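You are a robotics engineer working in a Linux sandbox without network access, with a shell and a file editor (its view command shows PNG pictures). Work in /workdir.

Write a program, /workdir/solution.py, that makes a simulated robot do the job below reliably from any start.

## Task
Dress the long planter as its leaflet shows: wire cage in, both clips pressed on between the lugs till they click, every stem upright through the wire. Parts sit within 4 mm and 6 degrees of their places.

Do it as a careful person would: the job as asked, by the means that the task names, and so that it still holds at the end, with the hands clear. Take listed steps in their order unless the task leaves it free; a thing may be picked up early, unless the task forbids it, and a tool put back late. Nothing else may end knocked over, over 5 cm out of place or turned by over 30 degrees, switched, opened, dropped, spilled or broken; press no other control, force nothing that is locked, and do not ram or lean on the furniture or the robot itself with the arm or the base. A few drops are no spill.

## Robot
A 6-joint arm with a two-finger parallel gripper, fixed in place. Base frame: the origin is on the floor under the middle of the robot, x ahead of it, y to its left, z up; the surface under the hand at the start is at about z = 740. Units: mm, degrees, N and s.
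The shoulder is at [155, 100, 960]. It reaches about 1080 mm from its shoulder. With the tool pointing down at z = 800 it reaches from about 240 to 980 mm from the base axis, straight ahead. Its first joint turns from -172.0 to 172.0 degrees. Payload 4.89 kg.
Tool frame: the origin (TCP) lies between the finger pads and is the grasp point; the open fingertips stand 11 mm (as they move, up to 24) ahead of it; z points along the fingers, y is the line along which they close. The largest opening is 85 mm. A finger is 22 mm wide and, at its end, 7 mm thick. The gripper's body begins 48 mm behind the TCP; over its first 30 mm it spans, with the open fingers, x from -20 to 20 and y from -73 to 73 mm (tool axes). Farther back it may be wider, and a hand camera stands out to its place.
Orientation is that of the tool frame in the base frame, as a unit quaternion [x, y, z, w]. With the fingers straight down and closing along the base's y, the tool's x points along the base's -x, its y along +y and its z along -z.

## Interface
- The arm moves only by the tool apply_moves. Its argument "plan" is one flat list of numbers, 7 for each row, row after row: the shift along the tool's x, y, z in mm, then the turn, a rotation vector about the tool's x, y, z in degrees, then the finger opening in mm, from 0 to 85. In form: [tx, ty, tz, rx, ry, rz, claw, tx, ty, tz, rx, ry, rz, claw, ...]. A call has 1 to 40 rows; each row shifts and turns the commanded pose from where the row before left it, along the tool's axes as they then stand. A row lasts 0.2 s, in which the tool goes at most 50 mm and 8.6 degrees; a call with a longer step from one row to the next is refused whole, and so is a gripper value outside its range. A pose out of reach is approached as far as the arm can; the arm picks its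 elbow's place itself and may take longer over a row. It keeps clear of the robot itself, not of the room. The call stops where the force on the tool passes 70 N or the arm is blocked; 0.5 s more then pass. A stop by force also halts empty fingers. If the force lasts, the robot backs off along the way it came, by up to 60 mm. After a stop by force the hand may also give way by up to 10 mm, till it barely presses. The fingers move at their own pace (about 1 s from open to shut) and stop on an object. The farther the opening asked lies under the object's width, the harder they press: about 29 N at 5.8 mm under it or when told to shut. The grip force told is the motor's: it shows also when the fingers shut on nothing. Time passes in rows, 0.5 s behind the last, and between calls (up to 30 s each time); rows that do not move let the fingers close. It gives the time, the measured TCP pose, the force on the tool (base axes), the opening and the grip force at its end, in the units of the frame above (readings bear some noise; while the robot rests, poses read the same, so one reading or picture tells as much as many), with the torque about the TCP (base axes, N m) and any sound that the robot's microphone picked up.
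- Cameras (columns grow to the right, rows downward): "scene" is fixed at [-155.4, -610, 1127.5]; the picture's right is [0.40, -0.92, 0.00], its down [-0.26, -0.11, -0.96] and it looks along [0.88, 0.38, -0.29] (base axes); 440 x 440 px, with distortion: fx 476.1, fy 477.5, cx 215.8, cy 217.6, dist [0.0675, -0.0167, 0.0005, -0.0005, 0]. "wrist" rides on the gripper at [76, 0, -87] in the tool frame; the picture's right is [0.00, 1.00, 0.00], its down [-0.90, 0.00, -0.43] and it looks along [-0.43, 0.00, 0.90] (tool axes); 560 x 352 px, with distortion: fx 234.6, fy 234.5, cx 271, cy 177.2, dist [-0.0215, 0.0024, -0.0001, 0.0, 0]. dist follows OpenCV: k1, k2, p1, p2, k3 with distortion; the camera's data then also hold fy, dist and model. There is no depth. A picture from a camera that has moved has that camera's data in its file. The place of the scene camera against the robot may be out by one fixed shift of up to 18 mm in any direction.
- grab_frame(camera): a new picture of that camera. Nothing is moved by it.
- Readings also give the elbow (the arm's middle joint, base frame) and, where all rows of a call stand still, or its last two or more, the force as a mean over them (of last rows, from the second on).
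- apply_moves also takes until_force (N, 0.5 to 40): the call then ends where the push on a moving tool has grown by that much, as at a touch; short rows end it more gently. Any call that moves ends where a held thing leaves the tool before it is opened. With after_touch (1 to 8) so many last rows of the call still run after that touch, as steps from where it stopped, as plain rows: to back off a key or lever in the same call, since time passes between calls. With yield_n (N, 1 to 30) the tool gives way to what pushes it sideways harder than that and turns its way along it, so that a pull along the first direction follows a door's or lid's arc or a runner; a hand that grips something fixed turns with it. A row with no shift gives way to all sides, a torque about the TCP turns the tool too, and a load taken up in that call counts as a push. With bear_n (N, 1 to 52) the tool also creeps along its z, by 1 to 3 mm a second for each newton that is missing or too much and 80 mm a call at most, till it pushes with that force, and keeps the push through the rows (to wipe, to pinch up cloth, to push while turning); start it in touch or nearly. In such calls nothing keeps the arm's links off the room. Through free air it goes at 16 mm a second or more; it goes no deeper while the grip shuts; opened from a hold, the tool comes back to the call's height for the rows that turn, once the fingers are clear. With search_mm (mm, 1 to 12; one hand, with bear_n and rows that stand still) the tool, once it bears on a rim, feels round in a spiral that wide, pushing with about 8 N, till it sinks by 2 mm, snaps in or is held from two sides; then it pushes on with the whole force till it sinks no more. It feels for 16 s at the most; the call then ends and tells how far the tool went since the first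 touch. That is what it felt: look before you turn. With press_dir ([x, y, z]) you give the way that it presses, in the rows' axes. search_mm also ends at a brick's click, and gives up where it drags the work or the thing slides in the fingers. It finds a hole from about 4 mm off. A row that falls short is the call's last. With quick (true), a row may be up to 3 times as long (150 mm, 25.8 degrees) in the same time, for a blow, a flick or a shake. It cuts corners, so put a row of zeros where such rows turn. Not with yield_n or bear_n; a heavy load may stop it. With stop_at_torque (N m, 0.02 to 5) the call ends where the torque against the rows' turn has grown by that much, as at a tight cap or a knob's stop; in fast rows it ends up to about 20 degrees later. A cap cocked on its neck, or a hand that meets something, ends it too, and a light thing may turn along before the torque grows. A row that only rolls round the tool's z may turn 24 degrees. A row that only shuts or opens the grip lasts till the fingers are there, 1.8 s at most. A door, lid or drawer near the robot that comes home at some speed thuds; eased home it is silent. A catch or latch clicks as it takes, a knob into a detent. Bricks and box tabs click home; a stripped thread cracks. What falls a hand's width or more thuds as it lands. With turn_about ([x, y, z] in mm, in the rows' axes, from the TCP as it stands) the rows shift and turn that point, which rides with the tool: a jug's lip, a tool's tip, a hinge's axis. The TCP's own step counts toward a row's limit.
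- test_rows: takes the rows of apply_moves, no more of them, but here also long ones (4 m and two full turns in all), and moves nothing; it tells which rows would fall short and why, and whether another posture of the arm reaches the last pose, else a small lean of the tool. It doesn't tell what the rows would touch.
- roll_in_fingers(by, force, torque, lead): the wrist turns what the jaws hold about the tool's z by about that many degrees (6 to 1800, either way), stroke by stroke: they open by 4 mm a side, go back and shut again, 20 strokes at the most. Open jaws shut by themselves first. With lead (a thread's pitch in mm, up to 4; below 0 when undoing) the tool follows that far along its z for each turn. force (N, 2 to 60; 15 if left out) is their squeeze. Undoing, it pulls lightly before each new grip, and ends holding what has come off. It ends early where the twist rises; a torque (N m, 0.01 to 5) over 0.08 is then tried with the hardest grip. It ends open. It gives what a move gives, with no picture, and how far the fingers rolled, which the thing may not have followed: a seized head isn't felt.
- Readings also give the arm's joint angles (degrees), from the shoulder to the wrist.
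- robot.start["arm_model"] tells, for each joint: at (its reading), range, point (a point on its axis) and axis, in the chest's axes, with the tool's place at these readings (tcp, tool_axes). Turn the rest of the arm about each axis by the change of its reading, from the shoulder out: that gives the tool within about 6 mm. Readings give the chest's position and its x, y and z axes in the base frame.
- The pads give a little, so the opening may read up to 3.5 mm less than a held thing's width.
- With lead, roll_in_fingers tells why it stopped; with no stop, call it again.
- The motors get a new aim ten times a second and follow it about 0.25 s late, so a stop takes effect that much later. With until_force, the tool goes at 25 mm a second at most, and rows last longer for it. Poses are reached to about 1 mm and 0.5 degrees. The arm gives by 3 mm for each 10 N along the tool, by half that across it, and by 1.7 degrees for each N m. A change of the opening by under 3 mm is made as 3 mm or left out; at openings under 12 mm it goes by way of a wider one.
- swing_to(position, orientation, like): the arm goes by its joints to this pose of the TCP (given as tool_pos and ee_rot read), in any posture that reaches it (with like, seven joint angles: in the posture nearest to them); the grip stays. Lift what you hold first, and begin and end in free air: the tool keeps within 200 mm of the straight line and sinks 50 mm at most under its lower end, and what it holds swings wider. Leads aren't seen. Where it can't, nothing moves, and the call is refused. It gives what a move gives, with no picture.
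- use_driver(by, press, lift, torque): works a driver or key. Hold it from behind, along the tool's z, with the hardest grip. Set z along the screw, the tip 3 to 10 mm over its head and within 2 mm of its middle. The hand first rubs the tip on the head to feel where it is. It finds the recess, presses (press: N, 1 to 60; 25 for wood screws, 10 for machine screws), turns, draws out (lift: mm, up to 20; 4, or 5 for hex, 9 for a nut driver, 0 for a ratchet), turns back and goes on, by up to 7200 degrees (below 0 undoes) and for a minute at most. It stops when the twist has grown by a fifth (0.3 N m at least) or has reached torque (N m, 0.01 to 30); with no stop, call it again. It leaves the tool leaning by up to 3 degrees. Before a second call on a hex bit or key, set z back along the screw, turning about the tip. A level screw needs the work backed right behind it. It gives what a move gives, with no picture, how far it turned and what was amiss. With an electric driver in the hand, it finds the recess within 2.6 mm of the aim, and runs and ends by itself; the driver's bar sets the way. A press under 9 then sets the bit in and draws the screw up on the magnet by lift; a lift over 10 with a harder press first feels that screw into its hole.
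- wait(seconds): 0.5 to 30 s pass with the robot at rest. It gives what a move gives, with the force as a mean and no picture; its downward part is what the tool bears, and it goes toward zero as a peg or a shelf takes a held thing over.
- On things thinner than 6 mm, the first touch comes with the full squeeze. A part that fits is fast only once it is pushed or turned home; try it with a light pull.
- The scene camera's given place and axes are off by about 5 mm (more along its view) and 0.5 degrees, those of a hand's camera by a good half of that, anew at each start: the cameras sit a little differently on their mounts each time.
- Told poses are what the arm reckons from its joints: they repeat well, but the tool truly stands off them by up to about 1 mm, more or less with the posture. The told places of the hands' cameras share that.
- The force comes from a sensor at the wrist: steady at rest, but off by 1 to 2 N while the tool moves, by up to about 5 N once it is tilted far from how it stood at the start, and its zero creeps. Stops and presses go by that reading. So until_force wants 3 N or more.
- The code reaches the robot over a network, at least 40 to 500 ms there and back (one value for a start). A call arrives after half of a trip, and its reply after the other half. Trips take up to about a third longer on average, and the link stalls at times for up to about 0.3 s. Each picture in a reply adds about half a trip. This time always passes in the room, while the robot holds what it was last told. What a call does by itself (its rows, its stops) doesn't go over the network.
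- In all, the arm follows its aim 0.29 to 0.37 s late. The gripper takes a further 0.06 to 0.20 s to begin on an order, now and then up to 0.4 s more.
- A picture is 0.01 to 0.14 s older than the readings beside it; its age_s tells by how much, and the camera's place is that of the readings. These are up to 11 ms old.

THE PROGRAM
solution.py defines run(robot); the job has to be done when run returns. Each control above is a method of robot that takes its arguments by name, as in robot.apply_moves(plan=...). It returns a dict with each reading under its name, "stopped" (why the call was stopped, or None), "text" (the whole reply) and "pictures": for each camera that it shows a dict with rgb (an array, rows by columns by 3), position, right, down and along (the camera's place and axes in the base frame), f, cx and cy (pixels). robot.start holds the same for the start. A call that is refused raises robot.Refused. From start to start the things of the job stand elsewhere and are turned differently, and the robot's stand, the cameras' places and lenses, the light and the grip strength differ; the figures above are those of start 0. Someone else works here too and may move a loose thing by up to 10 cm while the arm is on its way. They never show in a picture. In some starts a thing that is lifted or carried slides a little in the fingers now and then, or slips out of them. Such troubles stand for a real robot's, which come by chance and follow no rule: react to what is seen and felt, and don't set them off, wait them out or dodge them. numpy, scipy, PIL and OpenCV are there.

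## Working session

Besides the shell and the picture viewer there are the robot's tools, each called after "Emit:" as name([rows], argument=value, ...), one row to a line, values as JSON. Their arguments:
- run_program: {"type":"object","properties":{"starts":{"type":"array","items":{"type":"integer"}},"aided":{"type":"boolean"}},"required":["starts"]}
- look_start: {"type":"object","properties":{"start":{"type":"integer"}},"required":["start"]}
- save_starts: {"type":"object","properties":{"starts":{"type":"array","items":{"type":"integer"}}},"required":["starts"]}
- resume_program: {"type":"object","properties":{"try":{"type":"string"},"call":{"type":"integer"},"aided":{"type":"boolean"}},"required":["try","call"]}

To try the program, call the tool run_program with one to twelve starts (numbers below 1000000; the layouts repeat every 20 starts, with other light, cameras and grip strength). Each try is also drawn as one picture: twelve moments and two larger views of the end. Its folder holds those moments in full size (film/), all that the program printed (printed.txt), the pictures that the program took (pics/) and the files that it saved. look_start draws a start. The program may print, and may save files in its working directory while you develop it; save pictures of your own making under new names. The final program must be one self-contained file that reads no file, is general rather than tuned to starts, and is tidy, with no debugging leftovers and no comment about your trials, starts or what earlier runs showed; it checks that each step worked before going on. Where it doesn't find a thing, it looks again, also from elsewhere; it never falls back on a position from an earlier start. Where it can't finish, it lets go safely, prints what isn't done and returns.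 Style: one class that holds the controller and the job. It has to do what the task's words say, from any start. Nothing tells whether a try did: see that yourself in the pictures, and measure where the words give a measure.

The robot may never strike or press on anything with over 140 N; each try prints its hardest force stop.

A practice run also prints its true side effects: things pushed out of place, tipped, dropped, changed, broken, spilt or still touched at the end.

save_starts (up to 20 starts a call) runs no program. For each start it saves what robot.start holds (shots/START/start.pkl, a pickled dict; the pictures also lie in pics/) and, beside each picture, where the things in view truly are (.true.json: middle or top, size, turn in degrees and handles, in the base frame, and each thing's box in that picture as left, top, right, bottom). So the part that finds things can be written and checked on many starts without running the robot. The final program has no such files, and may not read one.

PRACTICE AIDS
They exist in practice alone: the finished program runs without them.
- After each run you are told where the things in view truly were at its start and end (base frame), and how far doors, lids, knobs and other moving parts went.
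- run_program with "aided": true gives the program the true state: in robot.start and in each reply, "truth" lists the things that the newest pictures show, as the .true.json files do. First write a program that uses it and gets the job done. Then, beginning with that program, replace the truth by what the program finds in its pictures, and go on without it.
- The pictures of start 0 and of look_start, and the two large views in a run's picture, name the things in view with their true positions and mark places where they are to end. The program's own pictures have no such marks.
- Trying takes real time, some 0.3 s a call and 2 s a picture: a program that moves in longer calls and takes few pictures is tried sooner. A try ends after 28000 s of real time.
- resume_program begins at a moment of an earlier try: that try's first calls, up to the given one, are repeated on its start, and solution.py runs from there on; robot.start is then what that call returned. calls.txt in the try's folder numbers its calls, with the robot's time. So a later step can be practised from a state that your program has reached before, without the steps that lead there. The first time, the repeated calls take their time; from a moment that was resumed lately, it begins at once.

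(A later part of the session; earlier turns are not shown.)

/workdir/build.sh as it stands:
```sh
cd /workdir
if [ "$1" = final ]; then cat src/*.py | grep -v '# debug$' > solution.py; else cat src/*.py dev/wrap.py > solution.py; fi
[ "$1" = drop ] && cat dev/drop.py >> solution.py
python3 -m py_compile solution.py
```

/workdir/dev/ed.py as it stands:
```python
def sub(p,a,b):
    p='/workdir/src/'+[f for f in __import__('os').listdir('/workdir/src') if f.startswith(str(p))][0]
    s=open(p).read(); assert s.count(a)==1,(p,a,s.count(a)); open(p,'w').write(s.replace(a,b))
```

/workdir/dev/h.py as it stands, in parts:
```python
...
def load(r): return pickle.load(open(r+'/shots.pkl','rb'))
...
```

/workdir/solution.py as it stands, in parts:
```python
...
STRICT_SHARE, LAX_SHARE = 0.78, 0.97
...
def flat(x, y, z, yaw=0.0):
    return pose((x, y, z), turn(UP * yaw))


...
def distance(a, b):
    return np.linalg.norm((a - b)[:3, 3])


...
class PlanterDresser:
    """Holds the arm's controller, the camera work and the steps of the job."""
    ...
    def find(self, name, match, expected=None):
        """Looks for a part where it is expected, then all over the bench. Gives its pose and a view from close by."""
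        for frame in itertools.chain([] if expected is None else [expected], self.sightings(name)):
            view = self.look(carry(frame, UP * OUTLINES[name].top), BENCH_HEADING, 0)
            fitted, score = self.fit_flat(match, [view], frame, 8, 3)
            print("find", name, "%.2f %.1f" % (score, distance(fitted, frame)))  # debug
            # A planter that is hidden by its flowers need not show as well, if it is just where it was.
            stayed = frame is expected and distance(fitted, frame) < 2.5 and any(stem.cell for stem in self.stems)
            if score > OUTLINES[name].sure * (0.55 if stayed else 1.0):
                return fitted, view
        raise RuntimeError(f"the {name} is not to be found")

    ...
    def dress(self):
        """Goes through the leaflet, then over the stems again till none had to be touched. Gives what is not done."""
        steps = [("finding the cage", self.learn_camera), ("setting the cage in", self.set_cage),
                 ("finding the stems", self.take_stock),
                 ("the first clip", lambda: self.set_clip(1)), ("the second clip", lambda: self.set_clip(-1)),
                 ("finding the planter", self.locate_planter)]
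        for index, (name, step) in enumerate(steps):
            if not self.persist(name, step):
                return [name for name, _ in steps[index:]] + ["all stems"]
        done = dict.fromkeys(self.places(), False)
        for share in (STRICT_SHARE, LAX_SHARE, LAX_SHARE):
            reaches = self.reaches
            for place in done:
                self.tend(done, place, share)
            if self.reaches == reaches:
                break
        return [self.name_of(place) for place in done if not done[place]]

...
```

Emit:
run_program(starts=[115,119,118], aided=true)

```text
start 115: the program ran to its end; ended at 481 s after 182 calls; force stops 0; side effects: none; picture: runs/045_start115/film.png
truly, at the start (base frame, mm): long planter middle [624.0, -302.0, 783.0], turned -130.0 degrees; wire cage middle [518.0, -195.0, 790.0], turned -138.0 degrees; tall pink dahlia middle [734.0, -69.0, 845.0], turned -129.0 degrees; tall orange ranunculus middle [784.0, -109.0, 833.0], turned -129.0 degrees; tall orange ranunculus middle [429.0, -490.0, 833.0], turned -130.0 degrees; tall green sprig middle [837.0, -152.0, 845.0], turned -129.0 degrees; tall green sprig middle [481.0, -533.0, 845.0], turned -130.0 degrees; short white ranunculus middle [814.0, -210.0, 819.0], turned -129.0 degrees; short white ranunculus middle [535.0, -499.0, 819.0], turned -130.0 degrees; short white ranunculus middle [769.0, -174.0, 819.0], turned -129.0 degrees; short white ranunculus middle [490.0, -462.0, 819.0], turned -130.0 degrees; short red rose middle [724.0, -137.0, 813.0], turned -129.0 degrees; short red rose middle [446.0, -424.0, 813.0], turned -130.0 degrees; short red rose middle [679.0, -100.0, 813.0], turned -129.0 degrees; short red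 rose middle [401.0, -387.0, 813.0], turned -130.0 degrees; rim clip middle [655.0, -17.0, 756.0], turned -52.0 degrees
truly, at the end (base frame, mm): long planter middle [624.0, -302.0, 783.0], turned -130.0 degrees; wire cage middle [624.0, -301.0, 796.0], turned -130.0 degrees; tall pink dahlia middle [619.0, -299.0, 845.0], turned -128.0 degrees; tall orange ranunculus middle [785.0, -109.0, 833.0], turned -129.0 degrees; tall orange ranunculus middle [429.0, -490.0, 833.0], turned -130.0 degrees; tall green sprig middle [837.0, -153.0, 845.0], turned -129.0 degrees; tall green sprig middle [481.0, -533.0, 845.0], turned -130.0 degrees; short white ranunculus middle [814.0, -210.0, 819.0], turned -129.0 degrees; short white ranunculus middle [644.0, -341.0, 818.0], turned 60.0 degrees; short white ranunculus middle [769.0, -174.0, 819.0], turned -129.0 degrees; short white ranunculus middle [490.0, -462.0, 819.0], turned -130.0 degrees; short red rose middle [724.0, -137.0, 813.0], turned -129.0 degrees; short red rose middle [446.0, -424.0, 813.0], turned -130.0 degrees; short red rose middle [554.0, -330.0, 813.0], turned -133.0 degrees; short red rose middle [401.0, -387.0, 813.0], turned -130.0 degrees; rim clip middle [655.0, -17.0, 756.0], turned -52.0 degrees
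The planter is dressed. 182 calls 480.5 cpu 106 real 403

start 119: the program ran to its end; ended at 449 s after 151 calls; force stops 0; side effects: none; picture: runs/045_start119/film.png
truly, at the start (base frame, mm): long planter middle [618.0, -306.0, 783.0], turned -131.0 degrees; wire cage middle [500.0, -194.0, 790.0], turned -135.0 degrees; tall pink dahlia middle [760.0, -104.0, 845.0], turned -136.0 degrees; tall orange ranunculus middle [804.0, -150.0, 833.0], turned -136.0 degrees; tall orange ranunculus middle [401.0, -467.0, 833.0], turned -132.0 degrees; tall green sprig middle [852.0, -200.0, 845.0], turned -136.0 degrees; tall green sprig middle [452.0, -512.0, 845.0], turned -132.0 degrees; short white ranunculus middle [822.0, -254.0, 819.0], turned -136.0 degrees; short white ranunculus middle [506.0, -479.0, 819.0], turned -131.0 degrees; short white ranunculus middle [782.0, -212.0, 819.0], turned -136.0 degrees; short white ranunculus middle [463.0, -441.0, 819.0], turned -131.0 degrees; short red rose middle [742.0, -170.0, 813.0], turned -136.0 degrees; short red rose middle [419.0, -402.0, 813.0], turned -131.0 degrees; short red rose middle [701.0, -128.0, 813.0], turned -136.0 degrees; short red rose middle [375.0, -363.0, 813.0], turned -132.0 degrees; rim clip middle [685.0, -56.0, 756.0], turned -61.0 degrees
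truly, at the end (base frame, mm): long planter middle [618.0, -306.0, 783.0], turned -131.0 degrees; wire cage middle [618.0, -305.0, 796.0], turned -131.0 degrees; tall pink dahlia middle [620.0, -312.0, 845.0], turned -136.0 degrees; tall orange ranunculus middle [804.0, -151.0, 833.0], turned -136.0 degrees; tall orange ranunculus middle [401.0, -467.0, 833.0], turned -132.0 degrees; tall green sprig middle [851.0, -200.0, 845.0], turned -136.0 degrees; tall green sprig middle [452.0, -512.0, 845.0], turned -132.0 degrees; short white ranunculus middle [822.0, -254.0, 819.0], turned -136.0 degrees; short white ranunculus middle [633.0, -342.0, 818.0], turned 50.0 degrees; short white ranunculus middle [782.0, -213.0, 819.0], turned -136.0 degrees; short white ranunculus middle [463.0, -441.0, 819.0], turned -132.0 degrees; short red rose middle [741.0, -171.0, 813.0], turned -136.0 degrees; short red rose middle [419.0, -402.0, 813.0], turned -132.0 degrees; short red rose middle [547.0, -332.0, 813.0], turned -134.0 degrees; short red rose middle [376.0, -364.0, 813.0], turned -132.0 degrees; rim clip middle [685.0, -56.0, 756.0], turned -61.0 degrees
The planter is dressed. 151 calls 448.9 cpu 76 real 352

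start 118: the program ran to its end; ended at 423 s after 149 calls; force stops 0; side effects: none; picture: runs/045_start118/film.png
truly, at the start (base frame, mm): long planter middle [628.0, -301.0, 783.0], turned -140.0 degrees; wire cage middle [517.0, -204.0, 790.0], turned -136.0 degrees; tall pink dahlia middle [733.0, -53.0, 845.0], turned -135.0 degrees; tall orange ranunculus middle [778.0, -98.0, 833.0], turned -135.0 degrees; tall orange ranunculus middle [471.0, -511.0, 833.0], turned -121.0 degrees; tall green sprig middle [826.0, -147.0, 845.0], turned -135.0 degrees; tall green sprig middle [529.0, -547.0, 845.0], turned -122.0 degrees; short white ranunculus middle [797.0, -202.0, 819.0], turned -136.0 degrees; short white ranunculus middle [577.0, -504.0, 819.0], turned -121.0 degrees; short white ranunculus middle [757.0, -161.0, 819.0], turned -135.0 degrees; short white ranunculus middle [527.0, -474.0, 819.0], turned -121.0 degrees; short red rose middle [716.0, -119.0, 813.0], turned -135.0 degrees; short red rose middle [477.0, -443.0, 813.0], turned -121.0 degrees; short red rose middle [675.0, -78.0, 813.0], turned -135.0 degrees; short red rose middle [428.0, -413.0, 813.0], turned -121.0 degrees; rim clip middle [638.0, -36.0, 756.0], turned -46.0 degrees
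truly, at the end (base frame, mm): long planter middle [628.0, -301.0, 783.0], turned -140.0 degrees; wire cage middle [628.0, -301.0, 796.0], turned -140.0 degrees; tall pink dahlia middle [624.0, -304.0, 845.0], turned -135.0 degrees; tall orange ranunculus middle [779.0, -99.0, 833.0], turned -135.0 degrees; tall orange ranunculus middle [471.0, -511.0, 833.0], turned -121.0 degrees; tall green sprig middle [826.0, -147.0, 845.0], turned -135.0 degrees; tall green sprig middle [529.0, -547.0, 845.0], turned -122.0 degrees; short white ranunculus middle [667.0, -312.0, 818.0], turned 23.0 degrees; short white ranunculus middle [577.0, -504.0, 819.0], turned -121.0 degrees; short white ranunculus middle [757.0, -161.0, 819.0], turned -135.0 degrees; short white ranunculus middle [527.0, -474.0, 819.0], turned -121.0 degrees; short red rose middle [716.0, -119.0, 813.0], turned -135.0 degrees; short red rose middle [477.0, -443.0, 813.0], turned -121.0 degrees; short red rose middle [651.0, -224.0, 813.0], turned -142.0 degrees; short red rose middle [428.0, -413.0, 813.0], turned -121.0 degrees; rim clip middle [638.0, -36.0, 756.0], turned -46.0 degrees
The planter is dressed. 149 calls 423.3 cpu 76 real 339
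```

```bash
cd /workdir && for s in 115 119 118; do echo == $s; cat runs/045_start$s/out.txt; python3 - <<E
import pickle
L=pickle.load(open('runs/045_start$s/log.pkl','rb'))
for e in L:
    if 'tip_stem' in e['where'] and ('feel' in e['where'] or 'bear_n' in e['opts']): print(e['n'],e['opts'],e['stopped'] and e['stopped'][:50],e['tool_pos'],e['force'])
    if e['call']=='grab_frame' and e['n']>90: print('   ',e['n'],[(t['name'][-12:-6],t['centre'],t['tilt']) for t in e['truth'] if 'dahlia' in t['name'] or ('white' in t['name'] and t['tilt']>0 and abs(t['centre'][1]+325)<40)])
E
done; cat /tmp/a.txt /tmp/b.txt
```

```text
== 115
find planter 0.65 3.3
find cage 0.34 0.3
planter 0.55 0.5
cage hold [-0.   1.1 -2.3  1.4 -4.2  0.1] 0.56
cage z 1.8
find planter 0.72 0.2
cage [0.7 0.4 5.5]
stems dwsrrwooswwr
find planter 0.72 0.1
gain [1.  1.1 1.2]
d (45, 130) room 23 [0.41 0.5 0.58] room 19 0/0 [-0.2  0.2  0.2] [0.34 0.8 0.51] => d 2 [-0.9 -0.9] 2.9 -77 True
w (45, 103) room 20 gap 14.7
plant: the fingers missed the stem
w (45, 103) room 20 [0.32 0.7 0.50] room 10 0/0 [ 0.1 -0.2  0.1] [0.33 0.2 0.48] => w 2 [1.7 1.5] 3.1 134 True
r (55, 98.5) room 30 [0.41 0.6 0.52] room 8 0/0 [-0.1 -0.2  4.1] [0.40 0.3 0.53] => r 2 [-0.3 -2.3] 4.7 74 True
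tip 8 [-20.   1.  -0.] touch True -1.3 [0.1, -0.3, 0.6] -1.6 [0.9, -0.2, 2.3]
[0.31 1.6 0.56] => w 2 [0.9 2.4] 4.8 -57 True
tip 8 [15. -7.  0.] touch True -1.4 [0.1, -0.5, 0.6] -1.2 [-0.4, -0.7, 3.0]
[0.31 1.2 0.56] => w 2 [0.7 1.6] 1.9 67 True
tip 10 [25. 20. -0.] touch True -1.3 [-0.1, -0.7, 0.0] -2.1 [-1.1, -1.1, 2.8]
[0.33 2.6 0.53] => d 2 [ 0.2 -0.8] 4.6 169 True
tip 10 [-23.  -4.   0.] touch True -2.0 [-0.1, -0.6, 0.5] -1.2 [0.5, -0.5, 2.2]
[0.32 1.1 0.51] => d 2 [-0.7 -0.2] 3.6 -73 True
The planter is dressed.
    92 [(' pink ', [619.0, -299.0, 845.0], 3)]
    94 [(' pink ', [619.0, -299.0, 845.0], 3)]
    96 [(' pink ', [619.0, -299.0, 845.0], 3)]
    98 [(' pink ', [619.0, -299.0, 845.0], 3)]
    105 [(' pink ', [619.0, -299.0, 845.0], 3)]
    107 [(' pink ', [619.0, -299.0, 845.0], 3)]
    114 [(' pink ', [619.0, -299.0, 845.0], 3)]
    120 [(' pink ', [620.0, -299.0, 845.0], 3), ('e ranu', [644.0, -347.0, 819.0], 3)]
    122 [(' pink ', [620.0, -299.0, 845.0], 3), ('e ranu', [644.0, -347.0, 819.0], 3)]
    124 [(' pink ', [620.0, -299.0, 845.0], 3), ('e ranu', [644.0, -347.0, 819.0], 3)]
    126 [(' pink ', [620.0, -299.0, 845.0], 3), ('e ranu', [644.0, -347.0, 819.0], 3)]
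    133 [(' pink ', [620.0, -299.0, 845.0], 3), ('e ranu', [644.0, -347.0, 819.0], 3)]
    139 [(' pink ', [620.0, -299.0, 845.0], 3), ('e ranu', [644.0, -347.0, 819.0], 3)]
    141 [(' pink ', [620.0, -299.0, 845.0], 3), ('e ranu', [644.0, -347.0, 819.0], 3)]
144 {'until_force': 3} stopped in row 23: the force on the tool changed b [648.1, -348.4, 915.0] [0.1, -0.3, 0.6]
145 {'bear_n': 3} None [628.6, -347.3, 914.7] [0.9, -0.2, 2.3]
    149 [(' pink ', [618.0, -299.0, 845.0], 3), ('e ranu', [634.0, -346.0, 819.0], 4)]
    151 [(' pink ', [618.0, -299.0, 845.0], 3), ('e ranu', [634.0, -346.0, 819.0], 4)]
154 {'until_force': 3} stopped in row 23: the force on the tool changed b [628.9, -347.2, 914.6] [0.1, -0.5, 0.6]
155 {'bear_n': 3} None [643.8, -352.6, 914.8] [-0.4, -0.7, 3.0]
    159 [(' pink ', [618.0, -307.0, 845.0], 5), ('e ranu', [642.0, -349.0, 819.0], 3)]
    161 [(' pink ', [618.0, -307.0, 845.0], 5), ('e ranu', [642.0, -349.0, 819.0], 3)]
164 {'until_force': 3} stopped in row 24: the force on the tool changed b [612.3, -313.1, 967.6] [-0.1, -0.7, 0.0]
165 {'bear_n': 3} None [637.0, -292.3, 966.8] [-1.1, -1.1, 2.8]
    169 [(' pink ', [630.0, -297.0, 845.0], 4), ('e ranu', [645.0, -341.0, 818.0], 7)]
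    171 [(' pink ', [630.0, -297.0, 845.0], 4), ('e ranu', [645.0, -341.0, 818.0], 7)]
174 {'until_force': 3} stopped in row 25: the force on the tool changed b [636.7, -292.8, 966.9] [-0.1, -0.6, 0.5]
175 {'bear_n': 3} None [613.9, -297.4, 967.7] [0.5, -0.5, 2.2]
    179 [(' pink ', [619.0, -299.0, 845.0], 3), ('e ranu', [644.0, -341.0, 818.0], 7)]
    181 [(' pink ', [619.0, -299.0, 845.0], 3), ('e ranu', [644.0, -341.0, 818.0], 7)]
== 119
find planter 0.76 2.6
find cage 0.52 0.7
planter 0.62 0.0
cage hold [ 1.2 -0.4  0.3  0.2 -0.  -0.1] 0.74
cage z 1.4
find planter 0.80 0.2
cage [ 0.1 -0.5  5.5]
stems drswwrorsowwr
find planter 0.80 0.3
gain [1. 1. 1.]
d (45, 130) room 21 [0.61 0.2 0.72] room 19 0/0 [-0.5 -1.6  0.4] [0.43 0.5 0.60] => d 2 [ 0.5 -2. ] 2.4 -105 True
w (45, 103) room 21 [0.50 0.5 0.48] room 10 0/0 [0.7 0.2 0.8] [0.44 0.4 0.58] => w 2 [3.  1.6] 5.8 177 True
r (55, 98.5) room 30 [0.58 0.6 0.48] room 8 0/0 [-0.5 -0.1  0.2] [0.49 0.4 0.65] => r 2 [ 1.  -2.6] 2.3 -109 True
tip 9 [-18. -16.   0.] touch True -0.7 [-0.4, 0.6, 0.4] -1.2 [0.3, 1.5, 1.4]
[0.37 2.2 0.60] => w 2 [-0.1  0.5] 3.9 -6 True
tip -4 [15.  1.  0.] [0.40 1.2 0.60] => w 2 [-0.7  0.9] 4.0 -12 True
tip 10 [ 2. 36.  0.] touch True -1.5 [-0.5, 0.5, 0.5] -1.0 [-0.3, -0.9, 2.2]
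[0.39 2.7 0.61] => d 4 [-1.4 -4.3] 6.3 88 True
tip 10 [-19.  20.   1.] touch True -2.1 [-0.7, 0.2, 0.4] -0.5 [0.0, -0.4, 2.1]
[0.40 1.2 0.61] => d 4 [-2.3 -5.6] 7.3 65 False
The planter is dressed.
    91 [(' pink ', [614.0, -301.0, 845.0], 2), ('e ranu', [637.0, -346.0, 818.0], 6)]
    93 [(' pink ', [614.0, -301.0, 845.0], 2), ('e ranu', [637.0, -346.0, 818.0], 6)]
    100 [(' pink ', [614.0, -301.0, 845.0], 2), ('e ranu', [637.0, -346.0, 818.0], 6)]
    106 [(' pink ', [614.0, -301.0, 845.0], 2), ('e ranu', [637.0, -346.0, 818.0], 6)]
    108 [(' pink ', [614.0, -301.0, 845.0], 2), ('e ranu', [637.0, -346.0, 818.0], 6)]
111 {'until_force': 3} stopped in row 22: the force on the tool changed b [641.4, -342.1, 915.1] [-0.4, 0.6, 0.4]
112 {'bear_n': 3} None [623.7, -357.7, 914.6] [0.3, 1.5, 1.4]
    116 [(' pink ', [617.0, -315.0, 845.0], 7), ('e ranu', [629.0, -353.0, 819.0], 4)]
    118 [(' pink ', [617.0, -315.0, 845.0], 7), ('e ranu', [629.0, -353.0, 819.0], 4)]
    120 [(' pink ', [617.0, -315.0, 845.0], 7), ('e ranu', [629.0, -353.0, 819.0], 4)]
    122 [(' pink ', [617.0, -315.0, 845.0], 7), ('e ranu', [629.0, -353.0, 819.0], 4)]
125 {'until_force': 3} stopped in row 24: the force on the tool changed b [616.3, -327.2, 966.8] [-0.5, 0.5, 0.5]
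126 {'bear_n': 3} None [617.8, -291.0, 967.3] [-0.3, -0.9, 2.2]
    130 [(' pink ', [623.0, -310.0, 845.0], 6), ('e ranu', [637.0, -346.0, 819.0], 5)]
    132 [(' pink ', [623.0, -310.0, 845.0], 6), ('e ranu', [637.0, -346.0, 819.0], 5)]
    134 [(' pink ', [623.0, -310.0, 845.0], 6), ('e ranu', [637.0, -346.0, 819.0], 5)]
    136 [(' pink ', [623.0, -310.0, 845.0], 6), ('e ranu', [637.0, -346.0, 819.0], 5)]
139 {'until_force': 3} stopped in row 24: the force on the tool changed b [631.3, -317.9, 966.2] [-0.7, 0.2, 0.4]
140 {'bear_n': 3} None [611.6, -297.2, 967.8] [0.0, -0.4, 2.1]
    144 [(' pink ', [620.0, -312.0, 845.0], 8), ('e ranu', [633.0, -342.0, 818.0], 7)]
    146 [(' pink ', [620.0, -312.0, 845.0], 8), ('e ranu', [633.0, -342.0, 818.0], 7)]
    148 [(' pink ', [620.0, -312.0, 845.0], 8), ('e ranu', [633.0, -342.0, 818.0], 7)]
    150 [(' pink ', [620.0, -312.0, 845.0], 8), ('e ranu', [633.0, -342.0, 818.0], 7)]
== 118
find planter 0.69 2.7
find cage 0.41 1.5
planter 0.52 0.1
cage hold [-0.2 -0.2  0.1 -0.2  0.2 -0.2] 0.61
cage z 0.6
find planter 0.74 0.2
cage [-0.1  0.8  5.5]
stems sdwrworsrorww
find planter 0.75 0.3
gain [1. 1. 1.]
d (45, 130) room 20 [0.54 0.7 0.56] room 19 0/0 [-1.7 -0.7 -0.2] [0.42 0.1 0.58] => d 2 [-1.9 -1.5] 3.0 -64 True
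w (45, 103) room 20 [0.49 0.5 0.61] room 10 0/0 [ 0.1 -0.5  0.3] [0.42 0.4 0.55] => w 2 [-0.5  0.2] 3.1 85 True
r (55, 98.5) room 29 [0.51 0.5 0.32] room 8 0/0 [ 0.2 -0.4  1.1] [0.37 0.3 0.54] => r 2 [ 0.2 -1.7] 2.8 -86 True
tip 7 [-12.  15.  -0.] touch True -1.5 [0.0, -0.1, 0.8] -2.0 [0.3, -0.5, 2.4]
[0.40 0.5 0.54] => w 2 [-0.6  0.9] 4.9 -90 True
tip 3 [ 16. -12.   0.] touch True -1.7 [0.2, -0.2, 1.2] -1.3 [-0.5, -0.1, 2.7]
[0.40 0.2 0.50] => w 2 [-1.1  1.4] 4.5 -109 True
tip 10 [19. 25. -0.] touch True -1.6 [0.1, -0.1, 0.6] -2.3 [-0.4, -1.1, 2.5]
[0.39 1.3 0.52] => d 2 [ 2.4 -0.5] 5.7 -169 True
tip 10 [-20. -19.   1.] touch True -1.9 [0.3, 0.0, 0.7] -0.7 [0.6, 0.4, 3.8]
[0.40 1.8 0.48] => d 2 [1.  0.1] 2.6 -13 True
The planter is dressed.
    91 [(' pink ', [625.0, -297.0, 845.0], 3), ('e ranu', [675.0, -319.0, 819.0], 3)]
    93 [(' pink ', [625.0, -297.0, 845.0], 3), ('e ranu', [675.0, -319.0, 819.0], 3)]
    100 [(' pink ', [625.0, -297.0, 845.0], 3), ('e ranu', [675.0, -319.0, 819.0], 3)]
    106 [(' pink ', [625.0, -297.0, 845.0], 3), ('e ranu', [675.0, -319.0, 819.0], 3)]
    108 [(' pink ', [625.0, -297.0, 845.0], 3), ('e ranu', [675.0, -319.0, 819.0], 3)]
111 {'until_force': 3} stopped in row 23: the force on the tool changed b [678.2, -322.0, 914.8] [0.0, -0.1, 0.8]
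112 {'bear_n': 3} None [666.7, -306.7, 914.3] [0.3, -0.5, 2.4]
    116 [(' pink ', [625.0, -297.0, 845.0], 3), ('e ranu', [669.0, -312.0, 819.0], 5)]
    118 [(' pink ', [625.0, -297.0, 845.0], 3), ('e ranu', [669.0, -312.0, 819.0], 5)]
121 {'until_force': 3} stopped in row 24: the force on the tool changed b [665.6, -306.4, 914.3] [0.2, -0.2, 1.2]
122 {'bear_n': 3} None [682.1, -317.7, 914.7] [-0.5, -0.1, 2.7]
    126 [(' pink ', [625.0, -305.0, 845.0], 5), ('e ranu', [672.0, -311.0, 819.0], 4)]
    128 [(' pink ', [625.0, -305.0, 845.0], 5), ('e ranu', [672.0, -311.0, 819.0], 4)]
131 {'until_force': 3} stopped in row 24: the force on the tool changed b [620.9, -311.4, 967.3] [0.1, -0.1, 0.6]
132 {'bear_n': 3} None [640.2, -285.5, 966.6] [-0.4, -1.1, 2.5]
    136 [(' pink ', [634.0, -294.0, 845.0], 6), ('e ranu', [671.0, -311.0, 819.0], 5)]
    138 [(' pink ', [634.0, -294.0, 845.0], 6), ('e ranu', [671.0, -311.0, 819.0], 5)]
141 {'until_force': 3} stopped in row 24: the force on the tool changed b [640.6, -285.2, 966.6] [0.3, 0.0, 0.7]
142 {'bear_n': 3} None [621.2, -304.9, 967.8] [0.6, 0.4, 3.8]
    146 [(' pink ', [624.0, -304.0, 845.0], 2), ('e ranu', [667.0, -312.0, 818.0], 6)]
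    148 [(' pink ', [624.0, -304.0, 845.0], 2), ('e ranu', [667.0, -312.0, 818.0], 6)]
planter 411 0.48 2.1
planter 415 0.45 1.8
(618, -306, -131) w [ 22.5 -39. ]   2.6(r40)   2.8(r42)   3.1(r44) |   2.6(r40)   2.8(r42)   3.1(r44)
(618, -306, -131) w [-22.5 -39. ]   2.6(r-32)   2.8(r-34)   3.1(r-36) |   2.6(r-32)   2.8(r-34)   3.1(r-36)
(618, -306, -131) r [ 67.5 -39. ]   5.7(r18)   5.0(r18)   6.0(r18) |   5.7(r18)   5.0(r18)   7.2(r28)
(618, -306, -131) r [-67.5 -39. ]   5.4(r-8)   5.2(r-8)   7.2(r-18) |   5.4(r-8)   5.2(r-8)   7.2(r-18)
(628, -301, -140) w [-22.5 -39. ]   1.3(r-28)   2.8(r-44)   1.7(r-28) |   1.3(r-28)   2.8(r-44)   1.7(r-28)
(628, -301, -140) w [ 22.5 -39. ]   1.3(r18)   2.8(r34)   3.1(r34) |   1.3(r18)   2.8(r34)   3.1(r34)
(628, -301, -140) r [-67.5 -39. ]   5.6(r-18)   5.1(r-18)   5.9(r-18) |   5.6(r-18)   5.1(r-18)   5.9(r-18)
(628, -301, -140) r [ 67.5 -39. ]   5.6(r8)   5.1(r8)   7.0(r20) |   5.6(r8)   5.1(r8)   6.1(r28)
(612, -322, -134) w [ 22.5 -39. ]   2.5(r36)   2.8(r40)   3.1(r40) |   2.5(r36)   2.8(r40)   3.1(r40)
(612, -322, -134) w [-22.5 -39. ]   2.5(r-34)   2.8(r-38)   3.1(r-38) |   2.5(r-34)   2.8(r-38)   3.1(r-38)
(612, -322, -134) r [ 67.5 -39. ]   5.8(r18)   4.7(r8)   6.4(r18) |   5.8(r18)   4.7(r8)   7.3(r24)
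(612, -322, -134) r [-67.5 -39. ]   5.6(r-18)   4.9(r-8)   6.7(r-18) |   5.6(r-18)   4.9(r-8)   6.7(r-18)
(624, -302, -130) w [ 22.5 -39. ]   1.3(r28)   2.8(r44)   3.1(r44) |   1.3(r28)   2.8(r44)   3.1(r44)
(624, -302, -130) w [-22.5 -39. ]   1.3(r-18)   2.8(r-34)   3.1(r-34) |   1.3(r-18)   2.8(r-34)   3.1(r-34)
(624, -302, -130) r [ 67.5 -39. ]   5.6(r18)   5.1(r18)   5.9(r18) |   5.6(r18)   5.1(r18)   7.3(r28)
(624, -302, -130) r [-67.5 -39. ]   5.6(r-8)   5.1(r-8)   7.3(r-18) |   5.6(r-8)   5.1(r-8)   7.3(r-18)
(634, -310, -130) w [ 22.5 -39. ]   1.3(r28)   2.8(r44)   3.1(r44) |   1.3(r28)   2.8(r44)   3.1(r44)
(634, -310, -130) w [-22.5 -39. ]   1.3(r-18)   2.8(r-34)   3.1(r-34) |   1.3(r-18)   2.8(r-34)   3.1(r-34)
(634, -310, -130) r [ 67.5 -39. ]   5.6(r18)   5.1(r18)   5.9(r18) |   5.6(r18)   5.1(r18)   5.9(r18)
(634, -310, -130) r [-67.5 -39. ]   5.6(r-8)   5.1(r-8)   7.3(r-18) |   5.6(r-8)   5.1(r-8)   7.3(r-18)
(635, -335, -127) w [ 22.5 -39. ]   2.6(r44)   2.8(r46)   3.1(r48) |   2.6(r44)   2.8(r46)   3.1(r48)
(635, -335, -127) w [-22.5 -39. ]   2.6(r-28)   2.8(r-30)   3.1(r-32) |   2.6(r-28)   2.8(r-30)   3.1(r-32)
(635, -335, -127) r [ 67.5 -39. ]   5.5(r28)   5.1(r18)   6.9(r28) |   5.5(r28)   5.1(r18)   6.9(r28)
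(635, -335, -127) r [-67.5 -39. ]   6.0(r-8)   4.8(r-8)   6.3(r-8) |   6.0(r-8)   4.8(r-8)   6.3(r-8)
```

```bash
cd /workdir && python3 - <<'E'
exec(open('/workdir/dev/ed.py').read())
sub(70,"distance(fitted, frame) < 2.5 and any","distance(fitted, frame) < 3 and any")
sub(90,"for share in (STRICT_SHARE, LAX_SHARE, LAX_SHARE):","for share in (STRICT_SHARE, *[LAX_SHARE] * 3):")
E
sh build.sh final && awk 'length>120' solution.py | wc -l; python3 -m pyflakes solution.py 2>/dev/null; diff final_044.py solution.py; cp solution.py final_046.py; rm -rf src_046; cp -r src src_046
python3 - <<'E'
import importlib.util, numpy as np
spec=importlib.util.spec_from_file_location('s','/workdir/solution.py'); m=importlib.util.module_from_spec(spec); spec.loader.exec_module(m)
class R: Refused=KeyError
j=m.PlanterDresser.__new__(m.PlanterDresser); j.robot=R; j.reply={'time_s':0}; j.reaches=0; j.planter=m.flat(0,0,0,-135)
for n in 'learn_camera set_cage take_stock locate_planter'.split(): setattr(j,n,lambda:None)
j.set_clip=lambda s:None
seen=[]
def plant(kind,cell,share):
    first=not any(c==cell for _,c,_ in seen); seen.append((kind[0],cell,share))
    if first: j.reaches+=4 if kind=='orange' else 2
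    return not (kind=='red' and cell[0]>0 and cell[1]>0)
j.plant=plant
print(j.dress(), len(seen)); print([(k,float(c[0]),c[1],s) for k,c,s in seen[:7]])
E
```

```text
0
29c29
< BODY_RADIUS, BODY_TOP, BODY_ROOM = 250.0, 800.0, 76.0
---
> BODY_RADIUS, BODY_TOP, BODY_ROOM = 250.0, 800.0, 81.0
75a76,78
> # The shares of these limits that are asked of a fresh stem, while the hand still has room to reset it, and later.
> STRICT_SHARE, LAX_SHARE = 0.78, 0.97
> 
77c80
< PATIENCE, MOST_SEARCHES = 5000, 10
---
> PATIENCE, MOST_SEARCHES = 2400, 10
87a91,93
> # How far a picture's red and blue may stray from its green, as a logarithm, before they are balanced.
> MOST_CAST = 0.04
> 
250c256
<         self.mount_error = np.eye(4)
---
>         self.mount_error, self.gain = np.eye(4), np.ones(3, np.float32)
456c462
<             log=np.log(picture["rgb"].astype(np.float32) + 12), told=pose(picture["position"], left @ right),
---
>             log=np.log(np.minimum(picture["rgb"] * self.gain, 255) + 12), told=pose(picture["position"], left @ right),
1151c1157,1159
<             if score > OUTLINES[name].sure:
---
>             # A planter that is hidden by its flowers need not show as well, if it is just where it was.
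>             stayed = frame is expected and distance(fitted, frame) < 3 and any(stem.cell for stem in self.stems)
>             if score > OUTLINES[name].sure * (0.55 if stayed else 1.0):
1154a1163,1168
>     def balance_colours(self, view):
>         """Finds the gains that take a strong colour cast out of all later pictures."""
>         cast = np.median(view.log - view.log[..., 1:2], (0, 1))
>         gain = self.gain * np.exp(np.clip(cast, -MOST_CAST, MOST_CAST) - cast)
>         self.gain = gain / gain.min()
> 
1156c1170,1171
<         """Calibrates the camera on the cage."""
---
>         """Balances the camera's colours and calibrates it on the cage."""
>         self.balance_colours(next(self.overviews()))
1534a1550
>         self.reaches += 1
1564a1581,1607
>     def tip_stem(self, stem):
>         """Strokes a planted stem's head with shut fingers till it leans to its foot's side. Tells whether it could."""
>         foot = (inv(self.cage) @ stem.pose)[:2, 3] - stem.cell
>         off = min(np.linalg.norm(foot), 2.0)
>         goal = self.in_cell(stem.cell, bearing(foot), off, np.degrees(np.arctan2(CELL_PLAY - off, CAGE_DECKS[1])))
>         start, end = (carry(frame, UP * HEADS[stem.kind][-1][0]) + UP * self.fingertip(0)
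>                       for frame in (stem.pose, goal))
>         points, blocks = self.hand_points(0), self.obstacles(stem)
> 
>         def room(tools):
>             return min(min(self.clearance(tool, points, blocks), 10) - 99 * (not self.in_reach(tool)) for tool in tools)
> 
>         first, last = max(([pointing_down(at, BENCH_HEADING + roll) for at in (start, end)]
>                            for roll in sorted(range(-120, 121, 15), key=abs)), key=room)
>         if room([first, last]) < -4:
>             return False
>         self.reaches += 1
>         self.opening = 0
>         self.travel(shifted(first, UP * 60))
>         self.move(shifted(first, UP * 10), pace=8)
>         touched = self.feel([shifted(first, -UP * 8)], 0.6, 3)
>         if touched:
>             self.attempt([shifted(self.tool, (last - first)[:3, 3] * (1, 1, 0))], 2, bear_n=3)
>         self.move(shifted(self.tool, UP * 50), pace=8)
>         self.grip(PARTED)
>         return touched
> 
1566c1609,1612
<         """Sets a planted stem anew, if the hand has room: within its cell, or by way of the open from another."""
---
>         """Sets a planted stem anew: within its cell, or by way of the open from another. Tells whether it could.
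> 
>         Where the hand has no room to grasp it, one that cannot stay as it is gets tipped upright.
>         """
1573c1619
<             return False
---
>             return in_cell and not self.within(stem, LAX_SHARE) and self.tip_stem(stem)
1578a1625,1628
>     def within(self, stem, share):
>         foot = (inv(self.cage) @ stem.pose)[:2, 3]
>         return np.linalg.norm(foot - stem.cell) < share * MOST_OFF and tilt(stem.pose) < share * MOST_TILT
> 
1581,1584c1631
<         def well():
<             foot = (inv(self.cage) @ stem.pose)[:2, 3]
<             return np.linalg.norm(foot - stem.cell) < share * MOST_OFF and tilt(stem.pose) < share * MOST_TILT
< 
---
>         well = functools.partial(self.within, stem, share)
1652a1700,1701
>             if self.reply["time_s"] > PATIENCE:
>                 break
1663a1713,1730
>     def tend(self, done, place, share):
>         """Sees to one place and notes whether it is done. If that took more than one go, the neighbours follow."""
>         def see_to(place, share):
>             if self.reply["time_s"] < PATIENCE:
>                 done[place] = self.persist(self.name_of(place), self.plant, *place, share)
> 
>         reaches = self.reaches
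>         see_to(place, share)
>         if self.reaches > reaches + 2:
>             for other in done:
>                 if done[other] and 0 < np.hypot(*np.subtract(other[1], place[1])) < 50:
>                     see_to(other, LAX_SHARE)
> 
>     @staticmethod
>     def name_of(place):
>         kind, (x, y) = place
>         return f"the {kind} stem at {x:g}, {y:g}"
> 
1673,1676c1740,1741
<         places = {f"the {kind} stem at {cell[0]:g}, {cell[1]:g}": (kind, cell) for kind, cell in self.places()}
<         done = dict.fromkeys(places, False)
<         # The first round is strict, as later neighbours may leave the hand no room to set a stem anew.
<         for share in (0.75, 0.97, 0.97):
---
>         done = dict.fromkeys(self.places(), False)
>         for share in (STRICT_SHARE, *[LAX_SHARE] * 3):
1678,1680c1743,1744
<             for name, place in places.items():
<                 if self.reply["time_s"] < PATIENCE:
<                     done[name] = self.persist(name, self.plant, *place, share)
---
>             for place in done:
>                 self.tend(done, place, share)
1683c1747
<         return [name for name in places if not done[name]]
---
>         return [self.name_of(place) for place in done if not done[place]]
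['the red stem at 67.5, 39'] 28
[('d', 0.0, 0.0, 0.78), ('o', 45.0, 0.0, 0.78), ('d', 0.0, 0.0, 0.97), ('o', -45.0, 0.0, 0.78), ('d', 0.0, 0.0, 0.97), ('s', 90.0, 0.0, 0.78), ('s', -90.0, 0.0, 0.78)]
```

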